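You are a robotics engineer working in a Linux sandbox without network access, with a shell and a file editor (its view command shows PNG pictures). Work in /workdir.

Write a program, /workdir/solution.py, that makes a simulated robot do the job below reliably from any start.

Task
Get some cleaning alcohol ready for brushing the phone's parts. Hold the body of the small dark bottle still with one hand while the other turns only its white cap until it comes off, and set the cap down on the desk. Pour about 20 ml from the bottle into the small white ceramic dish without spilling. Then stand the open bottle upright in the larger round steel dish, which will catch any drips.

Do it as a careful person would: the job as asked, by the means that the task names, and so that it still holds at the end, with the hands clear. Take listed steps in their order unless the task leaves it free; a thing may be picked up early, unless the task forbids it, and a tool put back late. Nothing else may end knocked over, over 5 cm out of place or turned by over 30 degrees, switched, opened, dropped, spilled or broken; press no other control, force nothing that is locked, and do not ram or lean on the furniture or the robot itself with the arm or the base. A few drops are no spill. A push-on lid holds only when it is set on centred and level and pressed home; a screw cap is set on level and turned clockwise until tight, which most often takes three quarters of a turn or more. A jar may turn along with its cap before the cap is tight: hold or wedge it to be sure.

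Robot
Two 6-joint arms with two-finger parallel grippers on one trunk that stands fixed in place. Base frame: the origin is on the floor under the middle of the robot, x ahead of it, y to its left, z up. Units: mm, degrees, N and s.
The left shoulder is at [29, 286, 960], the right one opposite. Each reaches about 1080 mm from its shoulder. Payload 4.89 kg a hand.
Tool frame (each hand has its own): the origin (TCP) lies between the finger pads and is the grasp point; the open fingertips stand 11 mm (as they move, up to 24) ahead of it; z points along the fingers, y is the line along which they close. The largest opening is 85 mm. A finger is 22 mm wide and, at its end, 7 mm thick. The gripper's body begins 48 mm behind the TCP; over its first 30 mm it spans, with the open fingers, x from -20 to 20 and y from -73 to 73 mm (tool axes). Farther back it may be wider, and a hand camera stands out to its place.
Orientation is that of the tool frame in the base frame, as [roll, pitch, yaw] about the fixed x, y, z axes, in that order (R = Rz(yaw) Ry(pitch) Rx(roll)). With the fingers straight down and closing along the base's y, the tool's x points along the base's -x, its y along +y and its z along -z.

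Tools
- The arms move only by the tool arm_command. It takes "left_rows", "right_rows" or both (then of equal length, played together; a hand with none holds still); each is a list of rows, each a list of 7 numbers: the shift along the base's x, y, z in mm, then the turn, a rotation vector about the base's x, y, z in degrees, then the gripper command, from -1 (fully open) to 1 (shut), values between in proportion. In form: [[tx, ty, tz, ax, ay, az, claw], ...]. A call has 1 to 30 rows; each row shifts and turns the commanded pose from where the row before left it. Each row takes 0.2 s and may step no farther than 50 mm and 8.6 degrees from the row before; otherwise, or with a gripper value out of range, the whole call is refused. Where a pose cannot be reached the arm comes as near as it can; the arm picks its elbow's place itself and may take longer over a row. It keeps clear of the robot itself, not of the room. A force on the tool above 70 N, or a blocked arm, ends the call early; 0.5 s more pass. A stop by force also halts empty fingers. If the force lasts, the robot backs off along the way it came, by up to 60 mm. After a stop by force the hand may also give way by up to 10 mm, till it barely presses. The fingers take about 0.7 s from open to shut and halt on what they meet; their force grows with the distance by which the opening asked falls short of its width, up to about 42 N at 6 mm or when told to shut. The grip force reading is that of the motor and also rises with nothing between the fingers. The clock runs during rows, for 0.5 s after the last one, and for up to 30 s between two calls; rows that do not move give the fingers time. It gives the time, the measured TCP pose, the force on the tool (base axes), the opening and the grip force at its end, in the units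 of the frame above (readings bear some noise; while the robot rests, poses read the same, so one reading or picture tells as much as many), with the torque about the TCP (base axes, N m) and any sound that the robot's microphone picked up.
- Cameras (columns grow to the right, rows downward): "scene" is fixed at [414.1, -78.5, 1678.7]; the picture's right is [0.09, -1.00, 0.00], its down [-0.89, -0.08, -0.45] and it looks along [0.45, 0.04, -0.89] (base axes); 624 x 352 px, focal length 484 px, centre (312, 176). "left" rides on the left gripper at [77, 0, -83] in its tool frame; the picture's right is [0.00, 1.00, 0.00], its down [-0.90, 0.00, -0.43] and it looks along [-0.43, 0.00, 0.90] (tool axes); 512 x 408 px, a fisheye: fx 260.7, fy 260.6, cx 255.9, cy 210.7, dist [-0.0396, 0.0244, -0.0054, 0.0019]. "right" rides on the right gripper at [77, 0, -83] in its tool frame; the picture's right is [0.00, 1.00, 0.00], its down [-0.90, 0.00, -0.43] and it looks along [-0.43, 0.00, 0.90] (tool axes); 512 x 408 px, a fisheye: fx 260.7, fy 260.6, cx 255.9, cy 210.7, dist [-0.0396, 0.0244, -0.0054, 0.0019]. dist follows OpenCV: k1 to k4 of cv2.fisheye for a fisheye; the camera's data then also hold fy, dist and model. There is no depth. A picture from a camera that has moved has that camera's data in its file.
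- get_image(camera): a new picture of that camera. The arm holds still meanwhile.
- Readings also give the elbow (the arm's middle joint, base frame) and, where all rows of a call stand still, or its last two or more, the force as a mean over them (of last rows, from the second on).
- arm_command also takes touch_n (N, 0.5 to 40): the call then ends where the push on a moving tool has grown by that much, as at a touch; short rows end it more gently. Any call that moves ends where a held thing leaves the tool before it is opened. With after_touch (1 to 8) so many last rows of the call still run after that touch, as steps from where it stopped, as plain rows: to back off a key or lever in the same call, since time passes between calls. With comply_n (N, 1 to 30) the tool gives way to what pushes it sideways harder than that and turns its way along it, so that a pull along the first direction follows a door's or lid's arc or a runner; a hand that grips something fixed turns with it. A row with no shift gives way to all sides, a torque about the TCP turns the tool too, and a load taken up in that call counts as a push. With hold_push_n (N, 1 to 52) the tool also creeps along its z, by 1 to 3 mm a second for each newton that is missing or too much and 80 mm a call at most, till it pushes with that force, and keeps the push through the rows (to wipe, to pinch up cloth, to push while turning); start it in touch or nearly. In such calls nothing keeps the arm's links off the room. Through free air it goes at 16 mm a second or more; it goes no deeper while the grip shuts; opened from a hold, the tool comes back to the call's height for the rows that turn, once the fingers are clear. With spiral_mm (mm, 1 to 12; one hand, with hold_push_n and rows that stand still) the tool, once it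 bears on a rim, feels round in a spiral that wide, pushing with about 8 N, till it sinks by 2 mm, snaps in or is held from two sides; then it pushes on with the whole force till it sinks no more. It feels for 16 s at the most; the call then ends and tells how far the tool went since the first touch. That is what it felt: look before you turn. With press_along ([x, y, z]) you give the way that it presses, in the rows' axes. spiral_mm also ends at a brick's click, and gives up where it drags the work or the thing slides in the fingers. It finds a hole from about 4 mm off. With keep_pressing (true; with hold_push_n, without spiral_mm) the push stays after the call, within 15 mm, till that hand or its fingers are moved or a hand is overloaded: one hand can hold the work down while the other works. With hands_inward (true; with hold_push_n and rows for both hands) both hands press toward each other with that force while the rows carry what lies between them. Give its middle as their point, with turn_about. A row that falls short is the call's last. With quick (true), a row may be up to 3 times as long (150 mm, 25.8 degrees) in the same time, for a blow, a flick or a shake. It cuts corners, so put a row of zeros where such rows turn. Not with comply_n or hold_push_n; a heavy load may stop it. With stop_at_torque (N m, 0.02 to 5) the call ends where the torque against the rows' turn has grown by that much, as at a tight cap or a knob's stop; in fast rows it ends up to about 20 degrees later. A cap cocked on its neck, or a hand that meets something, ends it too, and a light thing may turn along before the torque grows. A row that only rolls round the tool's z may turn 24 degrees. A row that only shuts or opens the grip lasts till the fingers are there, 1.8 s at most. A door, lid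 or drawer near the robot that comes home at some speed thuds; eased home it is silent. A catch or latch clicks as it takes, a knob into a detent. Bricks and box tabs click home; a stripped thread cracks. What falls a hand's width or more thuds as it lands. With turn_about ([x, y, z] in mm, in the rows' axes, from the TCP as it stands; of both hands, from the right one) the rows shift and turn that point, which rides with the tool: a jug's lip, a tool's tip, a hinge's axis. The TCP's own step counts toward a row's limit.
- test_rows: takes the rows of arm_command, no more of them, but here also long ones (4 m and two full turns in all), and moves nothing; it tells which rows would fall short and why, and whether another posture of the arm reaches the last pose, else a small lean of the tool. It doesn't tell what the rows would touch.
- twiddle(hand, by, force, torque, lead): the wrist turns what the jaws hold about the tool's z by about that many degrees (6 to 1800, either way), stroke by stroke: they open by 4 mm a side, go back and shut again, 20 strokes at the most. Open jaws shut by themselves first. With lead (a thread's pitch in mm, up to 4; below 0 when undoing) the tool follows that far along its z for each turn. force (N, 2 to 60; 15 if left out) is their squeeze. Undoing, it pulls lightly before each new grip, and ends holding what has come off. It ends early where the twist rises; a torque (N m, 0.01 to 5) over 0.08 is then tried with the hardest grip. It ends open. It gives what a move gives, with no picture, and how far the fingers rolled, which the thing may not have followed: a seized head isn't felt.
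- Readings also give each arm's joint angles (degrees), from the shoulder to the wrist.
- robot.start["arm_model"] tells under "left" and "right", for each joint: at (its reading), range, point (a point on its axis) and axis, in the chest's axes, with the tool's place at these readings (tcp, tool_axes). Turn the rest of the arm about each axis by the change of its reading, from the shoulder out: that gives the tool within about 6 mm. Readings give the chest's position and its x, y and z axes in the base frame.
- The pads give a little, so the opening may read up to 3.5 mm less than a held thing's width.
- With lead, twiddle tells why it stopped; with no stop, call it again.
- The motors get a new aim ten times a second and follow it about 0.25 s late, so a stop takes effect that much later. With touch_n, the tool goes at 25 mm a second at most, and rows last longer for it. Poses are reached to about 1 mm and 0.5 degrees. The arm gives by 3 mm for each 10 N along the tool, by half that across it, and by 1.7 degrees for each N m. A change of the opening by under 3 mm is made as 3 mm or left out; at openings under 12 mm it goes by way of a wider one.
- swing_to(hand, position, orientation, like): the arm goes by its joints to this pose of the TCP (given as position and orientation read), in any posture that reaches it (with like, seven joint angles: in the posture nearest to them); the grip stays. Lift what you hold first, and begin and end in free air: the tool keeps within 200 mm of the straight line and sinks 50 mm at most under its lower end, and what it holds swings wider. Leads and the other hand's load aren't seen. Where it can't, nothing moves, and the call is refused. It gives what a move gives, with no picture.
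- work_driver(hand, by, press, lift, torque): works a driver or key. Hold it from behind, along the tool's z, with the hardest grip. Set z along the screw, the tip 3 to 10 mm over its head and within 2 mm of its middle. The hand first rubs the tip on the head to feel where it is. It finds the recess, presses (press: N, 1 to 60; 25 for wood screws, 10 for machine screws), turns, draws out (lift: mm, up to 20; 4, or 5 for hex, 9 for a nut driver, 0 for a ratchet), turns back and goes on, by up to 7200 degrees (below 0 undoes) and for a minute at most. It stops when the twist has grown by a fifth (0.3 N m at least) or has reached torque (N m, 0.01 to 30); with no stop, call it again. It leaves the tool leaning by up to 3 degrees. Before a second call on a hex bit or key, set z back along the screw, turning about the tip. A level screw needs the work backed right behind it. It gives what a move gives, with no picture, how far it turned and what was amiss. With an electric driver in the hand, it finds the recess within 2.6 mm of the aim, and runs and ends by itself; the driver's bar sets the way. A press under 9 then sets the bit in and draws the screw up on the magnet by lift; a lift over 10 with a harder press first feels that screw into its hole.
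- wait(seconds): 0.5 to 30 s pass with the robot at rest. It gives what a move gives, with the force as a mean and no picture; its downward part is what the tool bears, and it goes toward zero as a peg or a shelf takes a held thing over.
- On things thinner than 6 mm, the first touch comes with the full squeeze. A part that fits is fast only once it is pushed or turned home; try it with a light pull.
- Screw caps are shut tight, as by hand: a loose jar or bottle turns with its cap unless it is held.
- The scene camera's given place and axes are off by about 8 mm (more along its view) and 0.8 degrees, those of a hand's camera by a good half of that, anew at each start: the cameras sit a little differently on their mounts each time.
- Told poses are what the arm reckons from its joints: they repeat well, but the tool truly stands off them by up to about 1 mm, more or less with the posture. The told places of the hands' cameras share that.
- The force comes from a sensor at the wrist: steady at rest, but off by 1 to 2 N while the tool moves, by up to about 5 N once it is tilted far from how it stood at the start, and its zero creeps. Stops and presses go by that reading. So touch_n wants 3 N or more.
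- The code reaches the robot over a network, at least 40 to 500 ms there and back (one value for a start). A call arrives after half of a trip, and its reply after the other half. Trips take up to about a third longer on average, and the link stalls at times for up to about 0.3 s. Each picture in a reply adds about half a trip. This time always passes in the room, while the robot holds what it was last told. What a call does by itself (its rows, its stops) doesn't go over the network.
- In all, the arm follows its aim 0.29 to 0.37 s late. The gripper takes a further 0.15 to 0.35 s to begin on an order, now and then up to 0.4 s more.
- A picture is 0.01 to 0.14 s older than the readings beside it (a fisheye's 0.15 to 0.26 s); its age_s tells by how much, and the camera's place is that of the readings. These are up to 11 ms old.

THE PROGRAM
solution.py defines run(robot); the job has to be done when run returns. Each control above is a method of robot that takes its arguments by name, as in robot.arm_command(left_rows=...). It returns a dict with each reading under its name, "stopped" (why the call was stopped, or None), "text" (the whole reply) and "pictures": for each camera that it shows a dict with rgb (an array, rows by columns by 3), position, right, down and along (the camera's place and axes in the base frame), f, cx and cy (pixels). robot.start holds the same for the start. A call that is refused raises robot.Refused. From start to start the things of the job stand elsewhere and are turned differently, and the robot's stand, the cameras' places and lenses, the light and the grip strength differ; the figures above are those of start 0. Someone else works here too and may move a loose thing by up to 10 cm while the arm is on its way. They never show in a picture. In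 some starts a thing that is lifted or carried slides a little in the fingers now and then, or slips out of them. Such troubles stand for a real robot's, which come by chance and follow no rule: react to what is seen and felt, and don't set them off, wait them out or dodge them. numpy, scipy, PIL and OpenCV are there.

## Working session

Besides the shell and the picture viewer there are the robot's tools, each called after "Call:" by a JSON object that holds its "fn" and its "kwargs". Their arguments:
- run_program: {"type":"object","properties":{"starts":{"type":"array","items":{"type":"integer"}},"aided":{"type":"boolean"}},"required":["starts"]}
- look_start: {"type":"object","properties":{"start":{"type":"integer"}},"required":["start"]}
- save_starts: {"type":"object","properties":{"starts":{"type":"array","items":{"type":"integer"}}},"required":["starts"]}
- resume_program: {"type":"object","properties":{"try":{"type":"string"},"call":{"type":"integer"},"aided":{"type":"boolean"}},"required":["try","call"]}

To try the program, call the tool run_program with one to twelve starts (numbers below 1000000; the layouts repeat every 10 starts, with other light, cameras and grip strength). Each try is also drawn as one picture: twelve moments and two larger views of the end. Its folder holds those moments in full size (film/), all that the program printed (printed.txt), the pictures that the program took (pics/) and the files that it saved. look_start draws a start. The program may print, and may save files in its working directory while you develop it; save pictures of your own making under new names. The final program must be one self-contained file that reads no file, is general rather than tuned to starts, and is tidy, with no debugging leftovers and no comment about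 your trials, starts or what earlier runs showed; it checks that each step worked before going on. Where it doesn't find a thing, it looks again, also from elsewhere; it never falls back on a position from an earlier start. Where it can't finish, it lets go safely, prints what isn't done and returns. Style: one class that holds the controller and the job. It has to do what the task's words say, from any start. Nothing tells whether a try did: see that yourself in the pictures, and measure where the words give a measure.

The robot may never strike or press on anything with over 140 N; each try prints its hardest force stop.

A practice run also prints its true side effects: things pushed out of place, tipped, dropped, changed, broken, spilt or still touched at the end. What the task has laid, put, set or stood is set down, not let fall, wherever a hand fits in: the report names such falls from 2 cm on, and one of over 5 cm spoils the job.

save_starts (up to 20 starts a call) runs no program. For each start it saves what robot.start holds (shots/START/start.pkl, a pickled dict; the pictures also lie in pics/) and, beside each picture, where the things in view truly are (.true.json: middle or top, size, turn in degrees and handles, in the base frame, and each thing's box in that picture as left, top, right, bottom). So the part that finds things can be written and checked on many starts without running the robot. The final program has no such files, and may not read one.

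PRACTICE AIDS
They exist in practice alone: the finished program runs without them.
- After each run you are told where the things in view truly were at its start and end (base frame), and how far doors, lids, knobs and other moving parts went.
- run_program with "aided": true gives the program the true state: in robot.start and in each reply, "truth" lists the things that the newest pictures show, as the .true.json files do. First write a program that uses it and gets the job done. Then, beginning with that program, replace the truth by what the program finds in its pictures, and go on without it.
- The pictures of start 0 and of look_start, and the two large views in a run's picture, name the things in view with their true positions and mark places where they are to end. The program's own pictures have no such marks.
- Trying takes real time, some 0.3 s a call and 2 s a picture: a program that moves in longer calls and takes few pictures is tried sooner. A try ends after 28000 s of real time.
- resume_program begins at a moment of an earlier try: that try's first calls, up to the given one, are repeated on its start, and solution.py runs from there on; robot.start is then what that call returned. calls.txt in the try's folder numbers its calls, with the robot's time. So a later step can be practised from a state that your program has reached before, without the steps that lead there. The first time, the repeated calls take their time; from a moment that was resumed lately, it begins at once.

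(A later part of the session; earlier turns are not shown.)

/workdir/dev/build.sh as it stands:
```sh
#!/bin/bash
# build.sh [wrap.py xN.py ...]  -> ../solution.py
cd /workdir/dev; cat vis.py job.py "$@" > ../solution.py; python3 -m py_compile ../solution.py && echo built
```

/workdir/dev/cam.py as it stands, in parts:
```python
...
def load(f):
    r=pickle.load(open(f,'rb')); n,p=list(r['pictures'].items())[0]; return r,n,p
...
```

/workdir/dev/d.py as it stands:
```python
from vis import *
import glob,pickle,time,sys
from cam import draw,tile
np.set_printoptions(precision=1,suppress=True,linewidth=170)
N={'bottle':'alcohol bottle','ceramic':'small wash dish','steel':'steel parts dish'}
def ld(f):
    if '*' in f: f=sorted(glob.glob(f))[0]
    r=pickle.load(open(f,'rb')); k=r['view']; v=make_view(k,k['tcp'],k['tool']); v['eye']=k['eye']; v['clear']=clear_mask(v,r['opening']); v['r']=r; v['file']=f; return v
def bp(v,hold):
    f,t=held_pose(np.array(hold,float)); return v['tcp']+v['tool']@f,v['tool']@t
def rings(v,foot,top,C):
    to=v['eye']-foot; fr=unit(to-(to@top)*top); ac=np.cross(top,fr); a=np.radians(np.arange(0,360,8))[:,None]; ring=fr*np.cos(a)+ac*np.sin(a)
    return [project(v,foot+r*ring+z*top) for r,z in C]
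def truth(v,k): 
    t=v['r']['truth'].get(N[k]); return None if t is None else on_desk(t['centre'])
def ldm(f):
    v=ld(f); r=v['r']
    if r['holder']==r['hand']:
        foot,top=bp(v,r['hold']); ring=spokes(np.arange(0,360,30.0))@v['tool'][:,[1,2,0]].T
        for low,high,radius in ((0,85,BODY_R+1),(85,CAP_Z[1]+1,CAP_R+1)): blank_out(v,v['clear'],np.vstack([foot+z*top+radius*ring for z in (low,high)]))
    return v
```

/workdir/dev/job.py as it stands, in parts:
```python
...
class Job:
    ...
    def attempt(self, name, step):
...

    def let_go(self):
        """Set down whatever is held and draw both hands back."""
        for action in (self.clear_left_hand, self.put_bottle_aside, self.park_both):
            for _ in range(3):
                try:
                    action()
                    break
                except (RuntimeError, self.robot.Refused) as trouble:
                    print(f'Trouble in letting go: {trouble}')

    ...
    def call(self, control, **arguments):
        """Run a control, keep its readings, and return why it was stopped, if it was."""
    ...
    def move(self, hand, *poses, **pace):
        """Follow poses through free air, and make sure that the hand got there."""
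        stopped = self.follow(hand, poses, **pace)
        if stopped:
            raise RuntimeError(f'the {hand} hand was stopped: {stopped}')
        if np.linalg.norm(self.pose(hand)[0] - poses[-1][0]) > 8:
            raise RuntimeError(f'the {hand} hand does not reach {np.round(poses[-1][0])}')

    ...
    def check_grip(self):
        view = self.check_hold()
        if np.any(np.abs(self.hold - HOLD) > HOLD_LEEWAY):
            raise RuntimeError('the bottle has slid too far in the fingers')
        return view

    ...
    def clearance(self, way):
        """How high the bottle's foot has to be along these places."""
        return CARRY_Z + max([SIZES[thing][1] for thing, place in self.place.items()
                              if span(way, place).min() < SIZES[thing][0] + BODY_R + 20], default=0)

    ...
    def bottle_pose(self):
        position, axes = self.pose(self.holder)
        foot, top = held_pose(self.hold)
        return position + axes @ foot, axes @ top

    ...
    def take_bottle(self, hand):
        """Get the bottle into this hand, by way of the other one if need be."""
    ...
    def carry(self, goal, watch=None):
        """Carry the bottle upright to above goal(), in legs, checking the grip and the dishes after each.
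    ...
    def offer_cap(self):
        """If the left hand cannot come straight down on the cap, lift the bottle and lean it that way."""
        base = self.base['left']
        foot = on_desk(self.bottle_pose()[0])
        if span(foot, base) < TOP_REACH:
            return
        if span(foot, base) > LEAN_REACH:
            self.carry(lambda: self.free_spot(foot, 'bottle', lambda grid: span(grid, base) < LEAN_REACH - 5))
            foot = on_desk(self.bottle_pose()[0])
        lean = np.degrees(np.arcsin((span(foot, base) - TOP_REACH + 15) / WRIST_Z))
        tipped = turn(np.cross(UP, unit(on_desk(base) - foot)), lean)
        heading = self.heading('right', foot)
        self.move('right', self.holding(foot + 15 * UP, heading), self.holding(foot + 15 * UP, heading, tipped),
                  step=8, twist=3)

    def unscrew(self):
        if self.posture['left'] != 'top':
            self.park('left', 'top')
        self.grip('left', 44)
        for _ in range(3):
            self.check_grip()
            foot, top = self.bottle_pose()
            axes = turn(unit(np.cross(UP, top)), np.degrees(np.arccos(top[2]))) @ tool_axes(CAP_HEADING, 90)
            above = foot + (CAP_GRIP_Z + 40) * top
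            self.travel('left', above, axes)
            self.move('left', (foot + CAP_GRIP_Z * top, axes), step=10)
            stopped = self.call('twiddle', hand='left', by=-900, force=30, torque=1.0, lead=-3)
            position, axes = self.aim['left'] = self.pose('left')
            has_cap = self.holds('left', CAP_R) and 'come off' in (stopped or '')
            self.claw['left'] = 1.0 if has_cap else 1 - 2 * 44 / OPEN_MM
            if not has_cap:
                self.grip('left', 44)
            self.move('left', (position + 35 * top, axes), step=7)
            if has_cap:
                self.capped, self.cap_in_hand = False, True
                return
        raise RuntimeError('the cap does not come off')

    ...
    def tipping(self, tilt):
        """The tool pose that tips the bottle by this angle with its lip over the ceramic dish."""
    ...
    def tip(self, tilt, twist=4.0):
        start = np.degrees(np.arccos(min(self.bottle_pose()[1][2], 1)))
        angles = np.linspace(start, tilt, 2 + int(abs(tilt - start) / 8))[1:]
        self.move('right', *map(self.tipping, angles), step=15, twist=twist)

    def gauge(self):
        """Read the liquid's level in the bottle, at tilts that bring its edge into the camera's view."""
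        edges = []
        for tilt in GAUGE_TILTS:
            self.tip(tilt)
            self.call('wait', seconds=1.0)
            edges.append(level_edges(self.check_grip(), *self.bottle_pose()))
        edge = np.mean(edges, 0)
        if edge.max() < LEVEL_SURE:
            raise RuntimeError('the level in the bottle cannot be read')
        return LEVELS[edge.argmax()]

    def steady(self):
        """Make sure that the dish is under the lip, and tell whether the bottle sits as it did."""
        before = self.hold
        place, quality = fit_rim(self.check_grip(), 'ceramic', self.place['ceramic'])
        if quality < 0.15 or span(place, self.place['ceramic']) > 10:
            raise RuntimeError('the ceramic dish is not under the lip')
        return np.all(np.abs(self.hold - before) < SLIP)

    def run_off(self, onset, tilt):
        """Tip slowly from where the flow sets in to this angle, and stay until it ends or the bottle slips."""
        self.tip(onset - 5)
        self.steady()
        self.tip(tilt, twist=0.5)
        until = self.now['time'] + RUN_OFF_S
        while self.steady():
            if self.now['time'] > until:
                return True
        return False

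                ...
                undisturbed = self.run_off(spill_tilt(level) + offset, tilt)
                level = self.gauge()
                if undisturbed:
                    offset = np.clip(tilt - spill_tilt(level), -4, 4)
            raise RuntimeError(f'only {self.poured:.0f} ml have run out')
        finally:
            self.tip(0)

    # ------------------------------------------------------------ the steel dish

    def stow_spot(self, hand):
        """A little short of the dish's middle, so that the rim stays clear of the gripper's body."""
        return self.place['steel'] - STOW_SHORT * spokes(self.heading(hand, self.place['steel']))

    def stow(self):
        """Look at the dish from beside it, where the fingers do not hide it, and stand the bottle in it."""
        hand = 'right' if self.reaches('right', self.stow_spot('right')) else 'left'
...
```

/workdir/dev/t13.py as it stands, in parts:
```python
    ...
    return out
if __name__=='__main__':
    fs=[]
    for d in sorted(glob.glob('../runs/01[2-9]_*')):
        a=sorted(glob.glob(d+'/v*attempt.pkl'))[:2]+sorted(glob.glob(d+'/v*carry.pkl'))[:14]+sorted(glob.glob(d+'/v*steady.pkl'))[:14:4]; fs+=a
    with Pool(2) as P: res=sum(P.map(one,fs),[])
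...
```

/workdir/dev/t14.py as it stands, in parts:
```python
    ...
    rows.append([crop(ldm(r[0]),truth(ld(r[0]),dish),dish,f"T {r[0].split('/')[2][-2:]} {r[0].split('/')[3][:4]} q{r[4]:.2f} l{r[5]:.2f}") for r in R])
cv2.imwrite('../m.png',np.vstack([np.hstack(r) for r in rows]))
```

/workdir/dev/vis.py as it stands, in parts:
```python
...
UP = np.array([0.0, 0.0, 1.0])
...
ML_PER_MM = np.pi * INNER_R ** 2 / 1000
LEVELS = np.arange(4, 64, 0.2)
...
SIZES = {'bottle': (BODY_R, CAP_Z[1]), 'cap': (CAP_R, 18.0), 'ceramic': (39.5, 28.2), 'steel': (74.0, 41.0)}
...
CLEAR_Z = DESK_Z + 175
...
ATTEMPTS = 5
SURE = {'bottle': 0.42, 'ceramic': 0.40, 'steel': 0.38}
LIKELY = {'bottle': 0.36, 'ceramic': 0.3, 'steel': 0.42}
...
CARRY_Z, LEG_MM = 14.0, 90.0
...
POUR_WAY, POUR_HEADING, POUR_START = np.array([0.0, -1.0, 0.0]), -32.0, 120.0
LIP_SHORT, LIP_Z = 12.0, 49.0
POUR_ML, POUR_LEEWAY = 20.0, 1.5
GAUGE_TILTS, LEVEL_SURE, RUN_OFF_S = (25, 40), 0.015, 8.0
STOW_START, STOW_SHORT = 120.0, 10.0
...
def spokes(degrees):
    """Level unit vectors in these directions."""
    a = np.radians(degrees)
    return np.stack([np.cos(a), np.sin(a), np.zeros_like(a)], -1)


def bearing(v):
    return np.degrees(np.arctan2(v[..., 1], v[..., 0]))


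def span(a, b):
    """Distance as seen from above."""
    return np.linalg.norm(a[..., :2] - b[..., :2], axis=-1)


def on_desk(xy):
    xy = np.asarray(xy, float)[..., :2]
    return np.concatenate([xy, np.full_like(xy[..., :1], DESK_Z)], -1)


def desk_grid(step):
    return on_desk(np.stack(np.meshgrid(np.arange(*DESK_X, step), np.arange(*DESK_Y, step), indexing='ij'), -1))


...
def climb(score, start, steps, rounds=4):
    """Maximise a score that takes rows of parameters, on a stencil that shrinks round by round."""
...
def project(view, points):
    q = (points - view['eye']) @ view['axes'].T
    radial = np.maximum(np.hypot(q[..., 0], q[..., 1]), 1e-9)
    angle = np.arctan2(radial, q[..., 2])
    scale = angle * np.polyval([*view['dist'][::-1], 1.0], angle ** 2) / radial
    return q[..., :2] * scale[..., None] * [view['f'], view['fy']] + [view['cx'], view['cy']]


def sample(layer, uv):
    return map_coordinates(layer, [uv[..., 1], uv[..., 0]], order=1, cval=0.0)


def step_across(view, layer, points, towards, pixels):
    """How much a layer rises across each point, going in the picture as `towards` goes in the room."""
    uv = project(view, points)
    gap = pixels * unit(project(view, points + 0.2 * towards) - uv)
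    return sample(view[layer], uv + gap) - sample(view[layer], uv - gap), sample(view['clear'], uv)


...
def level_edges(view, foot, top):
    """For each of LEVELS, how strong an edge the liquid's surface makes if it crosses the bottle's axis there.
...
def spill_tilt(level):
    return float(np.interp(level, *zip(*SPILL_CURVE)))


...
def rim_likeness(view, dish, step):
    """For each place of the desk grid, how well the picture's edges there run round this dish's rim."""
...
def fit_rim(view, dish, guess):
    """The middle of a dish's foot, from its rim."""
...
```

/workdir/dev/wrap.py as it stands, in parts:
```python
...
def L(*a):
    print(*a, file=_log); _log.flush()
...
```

View /workdir/m.png

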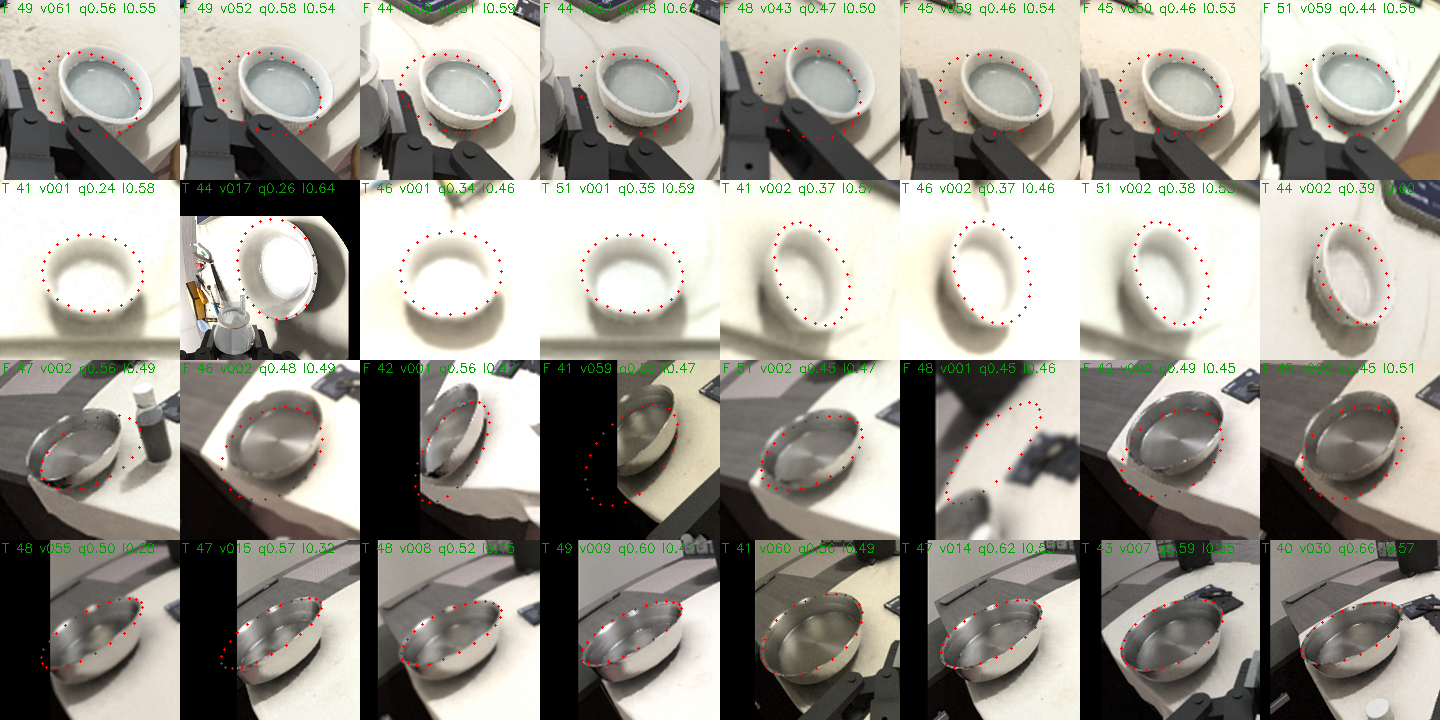

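```bash
cd /workdir/dev
cat > t15.py <<'E'
from d import *
res=pickle.load(open('t13.pkl','rb')); ims=[]
for dish,rs,zs in (('ceramic',np.arange(20,46,.25),np.arange(-2,34,.25)),('steel',np.arange(46,84,.25),np.arange(-2,46,.25))):
    acc={'far':[], 'near':[], 'side':[]}
    R=[r for r in res if r[1]==dish and r[2]>.7 and r[3]<400 and r[4]>.35]
    for r in R[::2 if dish=='ceramic' else 1]:
        v=ldm(r[0]); P,_=fit_rim(v,dish,truth(v,dish)); b=bearing(P-v['eye'])
        for k,ang in (('far',np.arange(-60,61,10.)),('near',180+np.arange(-50,51,10.)),('side',np.r_[70:111:10,250:291:10.])):
            o=spokes(b+ang); pts=P+rs[None,:,None,None]*o+zs[:,None,None,None]*UP
            rise,cl=step_across(v,'grey',pts,o,1.0); acc[k].append(((np.tanh(rise/.15)*cl).sum(-1),cl.sum(-1)))
    for k in acc:
        a=np.array(acc[k]); m=a[:,0].sum(0)/a[:,1].sum(0)
        im=cv2.applyColorMap(np.clip(128+m[::-1]*160,0,255).astype(np.uint8),cv2.COLORMAP_JET); im=cv2.resize(im,None,fx=2.5,fy=2.5)
        for r in range(int(rs[0]),int(rs[-1]),5): cv2.putText(im,str(r),(int((r-rs[0])*10),im.shape[0]-3),0,.35,(0,0,0),1)
        for z in range(0,int(zs[-1]),5): cv2.putText(im,str(z),(0,int((zs[-1]-z)*10)),0,.35,(0,0,0),1)
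        c=np.zeros((480,im.shape[1],3),np.uint8); c[:im.shape[0]]=im; cv2.putText(c,dish+' '+k,(30,12),0,.45,(255,255,255),1); ims.append(c)
        from scipy.ndimage import maximum_filter
        pk=(np.abs(m)==maximum_filter(np.abs(m),9))&(np.abs(m)>.25)
        print(dish,k,len(R),[(float(rs[j]),float(zs[i]),round(float(m[i,j]),2)) for i,j in zip(*np.nonzero(pk))])
cv2.imwrite('../m.png',np.hstack(ims))
E
python3 t15.py
```

```text
ceramic far 93 [(25.75, 11.5, -0.49), (35.5, 16.5, 0.31), (35.75, 29.75, 0.38)]
ceramic near 93 [(23.75, -0.75, -0.42), (40.5, 2.75, 0.3), (41.5, 7.5, 0.31), (45.75, 7.75, 0.29), (45.75, 9.75, 0.29), (42.0, 10.25, 0.31), (27.25, 11.75, -0.5), (35.5, 13.5, -0.65), (36.5, 25.25, -0.63), (39.5, 28.25, -0.91), (42.25, 31.25, -0.41)]
ceramic side 93 [(26.25, 12.75, -0.35), (24.25, 18.0, -0.29), (31.75, 19.75, 0.33), (40.0, 26.5, -0.29), (35.0, 31.0, 0.27)]
steel far 27 [(83.75, 9.75, 0.27), (64.25, 13.0, -0.48), (75.25, 14.5, 0.29), (73.25, 36.25, 0.57)]
steel near 27 [(65.5, 1.5, 0.65), (74.25, 7.75, 0.6), (61.5, 8.0, -0.76), (74.5, 41.25, 0.32)]
steel side 27 [(63.25, 5.25, -0.28), (60.25, 11.25, -0.31), (80.25, 13.0, 0.25), (61.75, 14.75, -0.32), (56.0, 15.5, -0.3), (59.0, 17.5, -0.32), (57.25, 19.75, -0.32), (83.25, 21.25, 0.26), (71.25, 37.0, 0.64)]
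```

View /workdir/m.png

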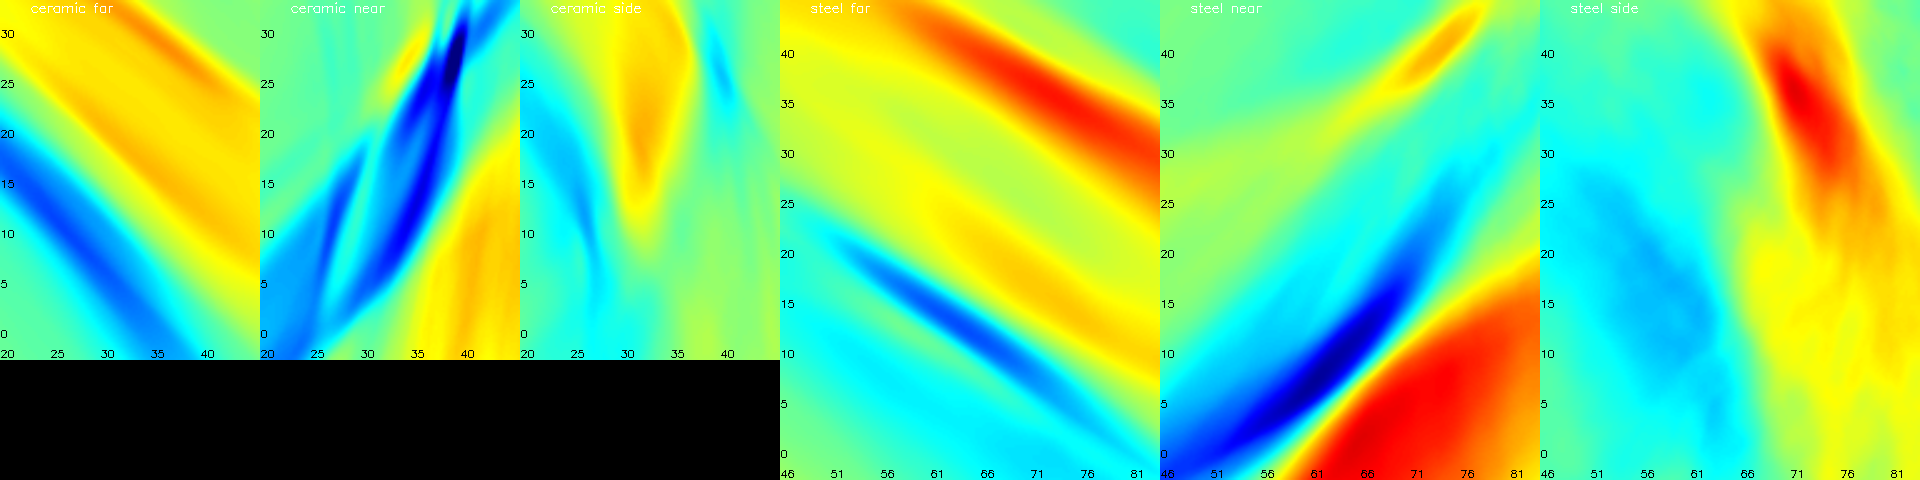

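```bash
cd /workdir/dev
python3 - <<'E'
s=open('job.py').read()
def rep(a,b,cnt=1):
    global s
    assert s.count(a)>=1,a
    s=s.replace(a,b,cnt)
def between(a,b,new):
    global s
    i=s.index(a); j=s.index(b,i); s=s[:i]+new+s[j:]
between("    def gauge(","    def steady(",'''    def gauge(self):
        """The liquid's level in the bottle, read at tilts that bring its edge into view; None if it has none."""
        edges = []
        for tilt in GAUGE_TILTS:
            self.tip(tilt)
            self.call('wait', seconds=1.0)
            edges.append(level_edges(self.check_grip(), *self.bottle_pose()))
        edge = np.mean(edges, 0)
        return LEVELS[edge.argmax()] if edge.max() > LEVEL_SURE else None

''')
between("    def run_off(","    # ------------------------------------------------------------ the steel dish",'''    def run_off(self, level, goal):
        """Tip slowly to the angle that leaves the goal level, and stay until the flow ends or the bottle slips."""
        self.tip(spill_tilt(level) - 5)
        self.steady()
        self.tip(spill_tilt(goal), twist=0.5)
        until = self.now['time'] + RUN_OFF_S
        while self.steady() and self.now['time'] < until:
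            pass

    def dash(self, level):
        """Let out about 4 ml with one short dip: so small a rest would otherwise cling in the neck."""
        onset = spill_tilt(level)
        self.tip(onset - 5)
        self.steady()
        self.move('right', *[self.tipping(onset + extra) for extra in (0, 5.5, -8)], step=15, twist=2)

    def pour(self):
        """Pour until the level in the bottle has sunk by the measure."""
        self.take_bottle('right')
        self.carry(self.pour_stand, 'ceramic')
        try:
            for _ in range(6):
                level = self.gauge()
                self.full_level = self.full_level or level
                if self.full_level is None:
                    raise RuntimeError('the level in the bottle cannot be read')
                self.poured = (self.full_level - (level or LEVELS[0])) * ML_PER_MM
                missing = POUR_ML - self.poured
                if missing < POUR_LEEWAY:
                    return
                if missing > 7:
                    self.run_off(level, level - missing / ML_PER_MM)
                else:
                    self.dash(level)
            raise RuntimeError(f'only {self.poured:.0f} ml have run out')
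        finally:
            self.tip(0)

''')
rep('''                position, axes = self.aim['left']
                self.move('left', (np.append(position[:2], CLEAR_Z + 50), axes))
                self.carry(self.pour_stand)
''','''                foot = on_desk(self.bottle_pose()[0])
                away = foot + 140 * POUR_WAY
                position, axes = self.aim['left']
                self.move('left', (position + (self.clearance(np.linspace(foot, away, 12)) - CARRY_Z) * UP, axes))
                self.carry(lambda: away)
''')
open('job.py','w').write(s)
s=open('vis.py').read()
rep("POUR_ML, POUR_LEEWAY = 20.0, 1.5","POUR_ML, POUR_LEEWAY = 20.0, 2.2")
rep("(25, 40), 0.015, 8.0","(25, 40), 0.014, 8.0")
rep("SURE = {'bottle': 0.42, 'ceramic': 0.40, 'steel': 0.38}","SURE = {'bottle': 0.42, 'ceramic': 0.35, 'steel': 0.38}")
open('vis.py','w').write(s)
s=open('wrap.py').read()
between("    def run_off(","    def let_go(",'''    def run_off(s, level, goal):
        L(f'RUNOFF so far {s.poured:.1f} level {level:.1f} goal {goal:.1f} tilt {spill_tilt(goal):.1f}'); super().run_off(level, goal)
    def dash(s, level):
        L(f'DASH so far {s.poured:.1f} level {level:.1f}'); super().dash(level)
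''')
open('wrap.py','w').write(s)
E
./build.sh wrap.py
cat > sm.sh <<'E'
#!/bin/bash
# summary of a batch: sm.sh 014
for d in /workdir/runs/$1_*; do echo "== $(basename $d) $(grep -E '^END' $d/log.txt | awk '{printf "poured %.1f full %.1f t %s calls %s",$3,$5,$7,$9}')"; grep -E '^(RUNOFF|DASH|MOVED|RuntimeError|Refused)' $d/log.txt | cut -c1-130 | sed 's/^/    /'; done
E
chmod +x sm.sh
```

```text
built
```

Call:
{"fn": "run_program", "kwargs": {"starts": [50,52,53,54,55,56,57,58,59,61], "aided": true}}

```text
start 50: the program ran to its end; ended at 179 s after 97 calls; force stops 0; side effects: none; picture: runs/014_start50/film.png
truly, at the start (base frame, mm): alcohol bottle middle [841.0, -53.0, 806.0], turned 113.0 degrees; small wash dish middle [782.0, -264.0, 765.0], turned -15.0 degrees; steel parts dish middle [825.0, 181.0, 771.0], turned 18.0 degrees; bottle cap middle [841.0, -53.0, 857.0], turned 113.0 degrees
truly, at the end (base frame, mm): alcohol bottle middle [820.0, 180.0, 820.0], turned 127.0 degrees; small wash dish middle [782.0, -264.0, 765.0], turned -15.0 degrees; steel parts dish middle [825.0, 181.0, 771.0], turned 18.0 degrees; new phone battery middle [850.0, -650.0, 753.0], turned -78.0 degrees
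truly, parts that move: curved tweezers leg turns from 0 (shut) to 6 (open) degrees: -0 at the start, -0 to -0 on the way, -0 at the end; screwdriver swivel turns from 0 (shut) to 360 (open) degrees: 0 at the start, 0 to 0 on the way, 0 at the end; long volume key slides from 0 (shut) to 1 (open) mm: -0 at the start, -0 to -0 on the way, -0 at the end; phone power key slides from 0 (shut) to 1 (open) mm: -0 at the start, -0 to -0 on the way, -0 at the end; charger switch slides from 0 (shut) to 14 (open) mm: 0 at the start, 0 to 0 on the way, 0 at the end
About 20 ml are poured, and the bottle stands in the steel dish.

start 52: the program ran to its end; ended at 167 s after 95 calls; force stops 0; side effects: none; picture: runs/014_start52/film.png
truly, at the start (base frame, mm): alcohol bottle middle [762.0, -42.0, 806.0], turned -130.0 degrees; small wash dish middle [826.0, -213.0, 765.0], turned 60.0 degrees; steel parts dish middle [819.0, 242.0, 771.0], turned -75.0 degrees; bottle cap middle [762.0, -42.0, 857.0], turned -130.0 degrees
truly, at the end (base frame, mm): alcohol bottle middle [811.0, 239.0, 820.0], turned -118.0 degrees; small wash dish middle [826.0, -213.0, 765.0], turned 60.0 degrees; steel parts dish middle [819.0, 242.0, 771.0], turned -75.0 degrees; bottle cap middle [778.0, 99.0, 759.0], turned 50.0 degrees; new phone battery middle [850.0, -650.0, 753.0], turned -78.0 degrees
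truly, parts that move: curved tweezers leg turns from 0 (shut) to 6 (open) degrees: -0 at the start, -0 to -0 on the way, -0 at the end; screwdriver swivel turns from 0 (shut) to 360 (open) degrees: 0 at the start, 0 to 0 on the way, 0 at the end; long volume key slides from 0 (shut) to 1 (open) mm: -0 at the start, -0 to -0 on the way, -0 at the end; phone power key slides from 0 (shut) to 1 (open) mm: -0 at the start, -0 to -0 on the way, -0 at the end
About 21 ml are poured, and the bottle stands in the steel dish.

start 53: the program ran to its end; ended at 181 s after 97 calls; force stops 0; side effects: none; picture: runs/014_start53/film.png
truly, at the start (base frame, mm): alcohol bottle middle [841.0, -153.0, 806.0], turned -39.0 degrees; small wash dish middle [858.0, -343.0, 765.0], turned 96.0 degrees; steel parts dish middle [871.0, 64.0, 771.0], turned 112.0 degrees; bottle cap middle [841.0, -153.0, 857.0], turned -39.0 degrees
truly, at the end (base frame, mm): alcohol bottle middle [857.0, 62.0, 820.0], turned -22.0 degrees; small wash dish middle [858.0, -343.0, 765.0], turned 96.0 degrees; steel parts dish middle [871.0, 64.0, 771.0], turned 112.0 degrees; bottle cap middle [827.0, 185.0, 759.0], turned 144.0 degrees
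truly, parts that move: curved tweezers leg turns from 0 (shut) to 6 (open) degrees: -0 at the start, -0 to -0 on the way, -0 at the end; screwdriver swivel turns from 0 (shut) to 360 (open) degrees: 0 at the start, 0 to 0 on the way, 0 at the end; straight tweezers leg turns from 0 (shut) to 8 (open) degrees: -0 at the start, -0 to -0 on the way, -0 at the end; phone power key slides from 0 (shut) to 1 (open) mm: -0 at the start, -0 to -0 on the way, -0 at the end; long volume key slides from 0 (shut) to 1 (open) mm: -0 at the start, -0 to -0 on the way, -0 at the end; charger switch slides from 0 (shut) to 14 (open) mm: 0 at the start, 0 to 0 on the way, 0 at the end; broad tweezers leg turns from 0 (shut) to 4 (open) degrees: -0 at the start, -0 to -0 on the way, -0 at the end
About 20 ml are poured, and the bottle stands in the steel dish.

start 54: the program ran to its end; ended at 188 s after 105 calls; force stops 0; side effects: none; picture: runs/014_start54/film.png
truly, at the start (base frame, mm): alcohol bottle middle [818.0, -46.0, 806.0], turned -2.0 degrees; small wash dish middle [837.0, -354.0, 765.0], turned 84.0 degrees; steel parts dish middle [810.0, 191.0, 771.0], turned -72.0 degrees; bottle cap middle [818.0, -46.0, 857.0], turned -2.0 degrees
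truly, at the end (base frame, mm): alcohol bottle middle [800.0, 186.0, 820.0], turned 12.0 degrees; small wash dish middle [837.0, -354.0, 765.0], turned 84.0 degrees; steel parts dish middle [810.0, 191.0, 771.0], turned -72.0 degrees; new phone battery middle [850.0, -600.0, 753.0], turned -78.0 degrees
truly, parts that move: curved tweezers leg turns from 0 (shut) to 6 (open) degrees: -0 at the start, -0 to -0 on the way, -0 at the end; charger switch slides from 0 (shut) to 14 (open) mm: 0 at the start, 0 to 0 on the way, 0 at the end; screwdriver swivel turns from 0 (shut) to 360 (open) degrees: 0 at the start, 0 to 0 on the way, 0 at the end; straight tweezers leg turns from 0 (shut) to 8 (open) degrees: -0 at the start, -0 to -0 on the way, -0 at the end; phone power key slides from 0 (shut) to 1 (open) mm: -0 at the start, -0 to -0 on the way, -0 at the end; long volume key slides from 0 (shut) to 1 (open) mm: -0 at the start, -0 to -0 on the way, -0 at the end; broad tweezers leg turns from 0 (shut) to 4 (open) degrees: -0 at the start, -0 to -0 on the way, -0 at the end
About 18 ml are poured, and the bottle stands in the steel dish.

start 55: the program ran to its end; ended at 183 s after 99 calls; force stops 0; side effects: none; picture: runs/014_start55/film.png
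truly, at the start (base frame, mm): alcohol bottle middle [820.0, 22.0, 806.0], turned -78.0 degrees; small wash dish middle [751.0, -277.0, 765.0], turned 71.0 degrees; steel parts dish middle [776.0, 228.0, 771.0], turned 84.0 degrees; bottle cap middle [820.0, 22.0, 857.0], turned -78.0 degrees; opened phone middle [912.0, -157.0, 753.0], turned -82.0 degrees; metal spudger middle [931.0, -330.0, 754.0], turned -158.0 degrees; blue double brush middle [938.0, -303.0, 759.0], turned -63.0 degrees; curved tweezers middle [921.0, -380.0, 758.0], turned 138.0 degrees; curved tweezers leg middle [930.0, -379.0, 756.0], turned to -0.0 degrees (shut 0.0, open 6.0); precision screwdriver middle [994.0, -243.0, 757.0], turned -144.0 degrees
truly, at the end (base frame, mm): alcohol bottle middle [765.0, 220.0, 820.0], turned -65.0 degrees; small wash dish middle [751.0, -277.0, 765.0], turned 71.0 degrees; steel parts dish middle [776.0, 228.0, 771.0], turned 84.0 degrees; bottle cap middle [733.0, 109.0, 759.0], turned 102.0 degrees; curved tweezers middle [921.0, -380.0, 758.0], turned 138.0 degrees; curved tweezers leg middle [930.0, -379.0, 756.0], turned to -0.0 degrees (shut 0.0, open 6.0); customer phone middle [810.0, 660.0, 754.0], turned -78.0 degrees; metal spudger middle [931.0, -330.0, 754.0], turned -158.0 degrees; charger switch middle [925.0, -549.0, 770.0], slid to 0.0 (shut 0.0, open 14.0); blue double brush middle [938.0, -303.0, 759.0], turned -63.0 degrees
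truly, parts that move: curved tweezers leg turns from 0 (shut) to 6 (open) degrees: -0 at the start, -0 to -0 on the way, -0 at the end; charger switch slides from 0 (shut) to 14 (open) mm: 0 at the start, 0 to 0 on the way, 0 at the end; screwdriver swivel turns from 0 (shut) to 360 (open) degrees: 0 at the start, 0 to 0 on the way, 0 at the end; long volume key slides from 0 (shut) to 1 (open) mm: -0 at the start, -0 to -0 on the way, -0 at the end; phone power key slides from 0 (shut) to 1 (open) mm: -0 at the start, -0 to -0 on the way, -0 at the end; straight tweezers leg turns from 0 (shut) to 8 (open) degrees: -0 at the start, -0 to -0 on the way, -0 at the end
About 20 ml are poured, and the bottle stands in the steel dish.

start 56: the program ran to its end; ended at 248 s after 149 calls; force stops 0; side effects: none; picture: runs/014_start56/film.png
truly, at the start (base frame, mm): alcohol bottle middle [826.0, -62.0, 806.0], turned -102.0 degrees; small wash dish middle [796.0, -291.0, 765.0], turned -112.0 degrees; steel parts dish middle [774.0, 224.0, 771.0], turned 7.0 degrees; curved tweezers middle [921.0, -330.0, 758.0], turned 138.0 degrees; curved tweezers leg middle [930.0, -329.0, 756.0], turned to -0.0 degrees (shut 0.0, open 6.0); charger switch middle [925.0, -499.0, 770.0], slid to 0.0 (shut 0.0, open 14.0); metal spudger middle [931.0, -280.0, 754.0], turned -158.0 degrees; bottle cap middle [826.0, -62.0, 857.0], turned -102.0 degrees; blue double brush middle [938.0, -253.0, 759.0], turned -63.0 degrees; new phone battery middle [800.0, -650.0, 753.0], turned -78.0 degrees; battery charger middle [964.0, -534.0, 758.0], turned -90.0 degrees; old phone battery middle [920.0, 200.0, 753.0], turned -16.0 degrees; black board cover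 middle [904.0, 130.0, 752.0], turned 159.0 degrees; speaker module middle [921.0, 166.0, 757.0], turned 26.0 degrees
truly, at the end (base frame, mm): alcohol bottle middle [766.0, 222.0, 820.0], turned -153.0 degrees; small wash dish middle [796.0, -291.0, 765.0], turned -112.0 degrees; steel parts dish middle [774.0, 224.0, 771.0], turned 7.0 degrees; new phone battery middle [800.0, -650.0, 753.0], turned -78.0 degrees; charger switch middle [925.0, -499.0, 770.0], slid to 0.0 (shut 0.0, open 14.0); curved tweezers middle [921.0, -330.0, 758.0], turned 138.0 degrees; curved tweezers leg middle [930.0, -330.0, 756.0], turned to -0.0 degrees (shut 0.0, open 6.0); metal spudger middle [931.0, -280.0, 754.0], turned -158.0 degrees
truly, parts that move: curved tweezers leg turns from 0 (shut) to 6 (open) degrees: -0 at the start, -0 to -0 on the way, -0 at the end; charger switch slides from 0 (shut) to 14 (open) mm: 0 at the start, 0 to 0 on the way, 0 at the end; screwdriver swivel turns from 0 (shut) to 360 (open) degrees: 0 at the start, 0 to 0 on the way, 0 at the end; phone power key slides from 0 (shut) to 1 (open) mm: -0 at the start, -0 to -0 on the way, -0 at the end; straight tweezers leg turns from 0 (shut) to 8 (open) degrees: -0 at the start, -0 to -0 on the way, -0 at the end; long volume key slides from 0 (shut) to 1 (open) mm: -0 at the start, -0 to -0 on the way, -0 at the end
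Trouble in pouring 20 ml into the ceramic dish: the bottle has slid too far in the fingers
Trouble in pouring 20 ml into the ceramic dish: the bottle has slid too far in the fingers
About 19 ml are poured, and the bottle stands in the steel dish.

start 57: the program ran to its end; ended at 318 s after 169 calls; force stops 0; side effects: none; picture: runs/014_start57/film.png
truly, at the start (base frame, mm): alcohol bottle middle [902.0, 218.0, 806.0], turned 113.0 degrees; small wash dish middle [882.0, -239.0, 765.0], turned 100.0 degrees; steel parts dish middle [866.0, 340.0, 771.0], turned 82.0 degrees; bottle cap middle [902.0, 218.0, 857.0], turned 113.0 degrees
truly, at the end (base frame, mm): alcohol bottle middle [855.0, 340.0, 820.0], turned 121.0 degrees; small wash dish middle [882.0, -239.0, 765.0], turned 100.0 degrees; steel parts dish middle [866.0, 340.0, 771.0], turned 82.0 degrees; bottle cap middle [850.0, 182.0, 759.0], turned -70.0 degrees
truly, parts that move: curved tweezers leg turns from 0 (shut) to 6 (open) degrees: -0 at the start, -0 to -0 on the way, -0 at the end; charger switch slides from 0 (shut) to 14 (open) mm: 0 at the start, 0 to 0 on the way, 0 at the end; screwdriver swivel turns from 0 (shut) to 360 (open) degrees: 0 at the start, 0 to 0 on the way, 0 at the end; long volume key slides from 0 (shut) to 1 (open) mm: -0 at the start, -0 to -0 on the way, -0 at the end; phone power key slides from 0 (shut) to 1 (open) mm: -0 at the start, -0 to -0 on the way, -0 at the end; straight tweezers leg turns from 0 (shut) to 8 (open) degrees: -0 at the start, -0 to -0 on the way, -0 at the end
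About 21 ml are poured, and the bottle stands in the steel dish.

start 58: the program ran to its end; ended at 251 s after 139 calls; force stops 0; side effects: none; picture: runs/014_start58/film.png
truly, at the start (base frame, mm): alcohol bottle middle [770.0, 90.0, 806.0], turned -60.0 degrees; small wash dish middle [817.0, -170.0, 765.0], turned -164.0 degrees; steel parts dish middle [825.0, 283.0, 771.0], turned -104.0 degrees; bottle cap middle [770.0, 90.0, 857.0], turned -60.0 degrees
truly, at the end (base frame, mm): alcohol bottle middle [815.0, 284.0, 820.0], turned -55.0 degrees; small wash dish middle [817.0, -170.0, 765.0], turned -164.0 degrees; steel parts dish middle [825.0, 283.0, 771.0], turned -104.0 degrees; new phone battery middle [850.0, -600.0, 753.0], turned -78.0 degrees; bottle cap middle [778.0, 90.0, 759.0], turned 122.0 degrees
truly, parts that move: curved tweezers leg turns from 0 (shut) to 6 (open) degrees: -0 at the start, -0 to -0 on the way, -0 at the end; screwdriver swivel turns from 0 (shut) to 360 (open) degrees: 0 at the start, 0 to 0 on the way, 0 at the end; long volume key slides from 0 (shut) to 1 (open) mm: -0 at the start, -0 to -0 on the way, -0 at the end; phone power key slides from 0 (shut) to 1 (open) mm: -0 at the start, -0 to -0 on the way, -0 at the end
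About 20 ml are poured, and the bottle stands in the steel dish.

start 59: the program ran to its end; ended at 180 s after 103 calls; force stops 0; side effects: none; picture: runs/014_start59/film.png
truly, at the start (base frame, mm): alcohol bottle middle [843.0, 27.0, 806.0], turned -67.0 degrees; small wash dish middle [778.0, -215.0, 765.0], turned -108.0 degrees; steel parts dish middle [817.0, 234.0, 771.0], turned -93.0 degrees; bottle cap middle [843.0, 27.0, 857.0], turned -67.0 degrees
truly, at the end (base frame, mm): alcohol bottle middle [809.0, 221.0, 820.0], turned -63.0 degrees; small wash dish middle [778.0, -215.0, 765.0], turned -108.0 degrees; steel parts dish middle [817.0, 234.0, 771.0], turned -93.0 degrees
truly, parts that move: curved tweezers leg turns from 0 (shut) to 6 (open) degrees: -0 at the start, -0 to -0 on the way, -0 at the end; screwdriver swivel turns from 0 (shut) to 360 (open) degrees: 0 at the start, 0 to 0 on the way, 0 at the end; long volume key slides from 0 (shut) to 1 (open) mm: -0 at the start, -0 to -0 on the way, -0 at the end; phone power key slides from 0 (shut) to 1 (open) mm: -0 at the start, -0 to -0 on the way, -0 at the end
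About 20 ml are poured, and the bottle stands in the steel dish.

start 61: the program ran to its end; ended at 247 s after 130 calls; force stops 0; side effects: none; picture: runs/014_start61/film.png
truly, at the start (base frame, mm): alcohol bottle middle [860.0, -130.0, 806.0], turned 110.0 degrees; small wash dish middle [839.0, -331.0, 765.0], turned -82.0 degrees; steel parts dish middle [879.0, 324.0, 771.0], turned -174.0 degrees; bottle cap middle [860.0, -130.0, 857.0], turned 110.0 degrees
truly, at the end (base frame, mm): alcohol bottle middle [868.0, 323.0, 820.0], turned 137.0 degrees; small wash dish middle [839.0, -331.0, 765.0], turned -82.0 degrees; steel parts dish middle [879.0, 324.0, 771.0], turned -174.0 degrees
truly, parts that move: curved tweezers leg turns from 0 (shut) to 6 (open) degrees: -0 at the start, -0 to -0 on the way, -0 at the end; charger switch slides from 0 (shut) to 14 (open) mm: 0 at the start, 0 to 0 on the way, 0 at the end; straight tweezers leg turns from 0 (shut) to 8 (open) degrees: -0 at the start, -0 to -0 on the way, -0 at the end; long volume key slides from 0 (shut) to 1 (open) mm: -0 at the start, -0 to -0 on the way, -0 at the end; screwdriver swivel turns from 0 (shut) to 360 (open) degrees: 0 at the start, 0 to 0 on the way, 0 at the end; phone power key slides from 0 (shut) to 1 (open) mm: -0 at the start, -0 to -0 on the way, -0 at the end; broad tweezers leg turns from 0 (shut) to 4 (open) degrees: -0 at the start, -0 to -0 on the way, -0 at the end
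About 19 ml are poured, and the bottle stands in the steel dish.
```

```bash
/workdir/dev/sm.sh 014
```

```text
== 014_start50 poured 20.4 full 43.4 t 178.8 calls 97
    RUNOFF so far 0.0 level 43.4 goal 19.4 tilt 91.0
== 014_start52 poured 20.5 full 44.8 t 167.2 calls 95
    RUNOFF so far 0.0 level 44.8 goal 20.8 tilt 90.4
== 014_start53 poured 20.0 full 42.0 t 181.2 calls 97
    RUNOFF so far 0.0 level 42.0 goal 18.0 tilt 91.5
== 014_start54 poured 18.2 full 47.4 t 188.4 calls 105
    RUNOFF so far 0.0 level 47.4 goal 23.4 tilt 89.4
== 014_start55 poured 20.2 full 41.6 t 182.7 calls 99
    RUNOFF so far 0.0 level 41.6 goal 17.6 tilt 91.7
== 014_start56 poured 19.0 full 46.0 t 248.1 calls 149
    RuntimeError: the bottle has slid too far in the fingers
    RuntimeError: the bottle has slid too far in the fingers
    RUNOFF so far 0.0 level 46.0 goal 22.0 tilt 89.9
== 014_start57 poured 21.2 full 40.0 t 317.9 calls 169
    RUNOFF so far 0.0 level 40.0 goal 16.0 tilt 92.3
== 014_start58 poured 20.4 full 45.4 t 251.2 calls 139
    RUNOFF so far 0.0 level 45.4 goal 21.4 tilt 90.2
    DASH so far 17.4 level 24.6
== 014_start59 poured 19.9 full 39.6 t 179.6 calls 103
    RUNOFF so far 0.0 level 39.6 goal 15.6 tilt 92.5
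== 014_start61 poured 19.2 full 46.8 t 246.8 calls 130
    RUNOFF so far 0.0 level 46.8 goal 22.8 tilt 89.6
```

```bash
cd /workdir/dev
cat > t16.py <<'E'
from d import *
from multiprocessing import Pool
from scipy.optimize import minimize
SEC={'far':np.linspace(-60,60,13),'side':np.r_[np.linspace(70,110,5),np.linspace(250,290,5)],'near':np.linspace(120,240,13)}
CIRC={'ceramic':[(39.5,28.2),(36,28.6),(27,10),(32,19),(34,10),(30,2)],'steel':[(74,41),(72,37),(63,14),(62,8),(66,1),(68,24)]}
def arcs(dish): return [(r,z,s,k) for r,z in CIRC[dish] for s in SEC for k in ('grey','abs','tint')]
def feats(v,dish,P,sel=None,px=1.3):
    b=bearing(P-v['eye'])[:,None]; out=[]
    for i,(r,z,s,k) in enumerate(arcs(dish)):
        if sel is not None and not sel[i]: out.append(np.zeros(len(P))); continue
        o=spokes(b+SEC[s]); rise,cl=step_across(v,'tint' if k=='tint' else 'grey',P[:,None]+r*o+z*UP,o,px)
        x=np.tanh(rise/(0.04 if k=='tint' else 0.15)); x=np.abs(x) if k=='abs' else x
        out.append((x*cl).sum(1)/(0.4*len(SEC[s])+0.6*cl.sum(1)))
    return np.array(out).T
def fit(v,dish,g,w):
    if w is None: return fit_rim(v,dish,g)[0]
    sc=lambda p,px=1.3: feats(v,dish,on_desk(p),w!=0,px)@w
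    r,_=climb(lambda p: sc(p,2.5),g[:2],[2,2],1); return on_desk(climb(sc,r,[1,1],2)[0])
def one(a):
    f,W=a; v=ldm(f); out=[]; rng=np.random.default_rng(0); grid=desk_grid(1.5)
    for dish in ('ceramic','steel'):
        T=truth(v,dish); w=W.get(dish)
        if T is None: continue
        R,H=SIZES[dish]; share=sample(v['clear'],project(v,T+R*spokes(np.arange(0,360,5.))+H*UP)).mean(); D=span(v['eye'],T)
        m,seen=rim_likeness(v,dish,1.5); m=m*seen; like=lambda p: m[span(grid,p)<5].max(initial=0)
        if share>.6 and D<520: p=fit(v,dish,T,w); out.append((f,dish,1,p,span(p,T),share,D,like(p),feats(v,dish,p[None])[0]))
        mm=m*(span(grid,T)>10)*((span(grid,T)<230)|('attempt' in f)); G=[]
        for k in range(4):
            i=np.unravel_index(mm.argmax(),mm.shape)
            if mm[i]>.15: G.append(grid[i]); mm[span(grid,grid[i])<10]=0
        G+=[T+rng.uniform(15,100)*spokes(rng.uniform(0,360)) for k in range(2)]
        for g in G:
            p=fit(v,dish,g,w)
            if span(p,T)>11: out.append((f,dish,0,p,span(p,T),share,D,like(p),feats(v,dish,p[None])[0]))
    return out
def train(R,lam):
    X=np.array([r[8] for r in R]); y=np.array([r[2] for r in R]); n=X.shape[1]; wt=np.where(y==1,1/y.sum(),1.5/(1-y).sum())
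    def f(p):
        w=p[:n]-p[n:2*n]; z=(X@w+p[-1])*(2*y-1); g=-wt*(2*y-1)/(1+np.exp(z)); gw=X.T@g
        return (wt*np.logaddexp(0,-z)).sum()+lam*p[:-1].sum()+1e-4*w@w, np.r_[gw+lam+2e-4*w,-gw+lam-2e-4*w,g.sum()]
    p=minimize(f,np.zeros(2*n+1),jac=True,method='L-BFGS-B',bounds=[(0,None)]*(2*n)+[(None,None)]).x; w=p[:n]-p[n:2*n]; w[np.abs(w)<.35]=0
    return w/np.abs(w).sum()
def report(R,w):
    s=np.array([r[8]@w for r in R]); y=np.array([r[2] for r in R]); far=np.array([r[4]>35 for r in R]); pc=lambda x,q: np.round(np.percentile(x,q),2).tolist()
    print('  pos',y.sum(),pc(s[y==1],[0,2,10,50]),'neg near',pc(s[(y==0)&~far],[90,99,100]),'neg far',pc(s[(y==0)&far],[90,99,100]),'pos err',pc([r[4] for r in R if r[2]],[50,90,100]))
def files():
    fs=[]
    for d in sorted(glob.glob('../runs/01[2-9]_*')+glob.glob('../runs/02*')):
        fs+=sorted(glob.glob(d+'/v*attempt.pkl'))[:2]+sorted(glob.glob(d+'/v*carry.pkl'))[:12]+sorted(glob.glob(d+'/v*steady.pkl'))[:9:4]
    return fs
if __name__=='__main__':
    W={}; allr=[]
    for it in range(2):
        with Pool(2) as P: res=sum(P.map(one,[(f,W) for f in files()]),[])
        allr+=[r for r in res if not r[2] or r[4]<8]
        for dish in ('ceramic','steel'):
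            if dish in W: print(dish,'refit'); report([r for r in res if r[1]==dish],W[dish])
            R=[r for r in allr if r[1]==dish]; W[dish]=w=train(R,.004)
            print(dish,[(a,round(float(x),2)) for a,x in zip(arcs(dish),w) if x]); report(R,w)
    pickle.dump((allr,W),open('t16.pkl','wb'))
E
time python3 t16.py
```

```text
ceramic [((39.5, 28.2, 'near', 'grey'), -0.14), ((39.5, 28.2, 'near', 'abs'), 0.05), ((39.5, 28.2, 'near', 'tint'), -0.19), ((36, 28.6, 'far', 'grey'), 0.05), ((36, 28.6, 'side', 'grey'), 0.06), ((36, 28.6, 'near', 'grey'), 0.12), ((27, 10, 'far', 'grey'), -0.24), ((34, 10, 'near', 'grey'), -0.11), ((30, 2, 'far', 'grey'), -0.03)]
  pos 153 [0.31, 0.44, 0.5, 0.59] neg near [0.11, 0.15, 0.22] neg far [0.1, 0.21, 0.35] pos err [2.14, 3.43, 6.75]
steel [((74, 41, 'far', 'abs'), 0.17), ((74, 41, 'side', 'abs'), 0.09), ((72, 37, 'far', 'grey'), 0.19), ((72, 37, 'near', 'tint'), -0.02), ((63, 14, 'far', 'abs'), 0.12), ((63, 14, 'side', 'grey'), -0.06), ((62, 8, 'side', 'grey'), -0.09), ((62, 8, 'near', 'grey'), -0.15), ((66, 1, 'far', 'grey'), -0.02), ((66, 1, 'near', 'grey'), 0.08)]
  pos 79 [0.33, 0.35, 0.44, 0.56] neg near [0.29, 0.32, 0.32] neg far [0.18, 0.28, 0.34] pos err [2.65, 5.46, 6.31]
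ceramic refit
  pos 154 [0.33, 0.46, 0.52, 0.61] neg near [0.13, 0.2, 0.23] neg far [0.19, 0.3, 0.4] pos err [1.9, 3.19, 6.71]
ceramic [((39.5, 28.2, 'side', 'grey'), -0.03), ((39.5, 28.2, 'near', 'grey'), -0.19), ((39.5, 28.2, 'near', 'abs'), 0.03), ((39.5, 28.2, 'near', 'tint'), -0.18), ((36, 28.6, 'far', 'grey'), 0.04), ((36, 28.6, 'side', 'grey'), 0.06), ((36, 28.6, 'near', 'grey'), 0.15), ((27, 10, 'far', 'grey'), -0.18), ((27, 10, 'far', 'abs'), 0.03), ((27, 10, 'near', 'grey'), -0.06), ((34, 10, 'near', 'grey'), -0.03), ((30, 2, 'far', 'grey'), -0.03)]
  pos 307 [0.29, 0.46, 0.52, 0.59] neg near [0.11, 0.16, 0.22] neg far [0.14, 0.25, 0.34] pos err [2.0, 3.34, 6.75]
steel refit
  pos 81 [0.41, 0.43, 0.48, 0.59] neg near [0.36, 0.55, 0.62] neg far [0.23, 0.34, 0.42] pos err [2.92, 5.7, 9.06]
steel [((74, 41, 'far', 'abs'), 0.21), ((74, 41, 'side', 'abs'), 0.13), ((72, 37, 'far', 'grey'), 0.13), ((63, 14, 'far', 'abs'), 0.18), ((62, 8, 'side', 'grey'), -0.08), ((62, 8, 'near', 'grey'), -0.15), ((66, 1, 'far', 'grey'), -0.03), ((66, 1, 'near', 'grey'), 0.08)]
  pos 157 [0.38, 0.44, 0.51, 0.63] neg near [0.37, 0.46, 0.66] neg far [0.27, 0.36, 0.44] pos err [2.69, 5.47, 7.63]
real	1m7.479s
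user	2m7.759s
sys	0m4.636s
```

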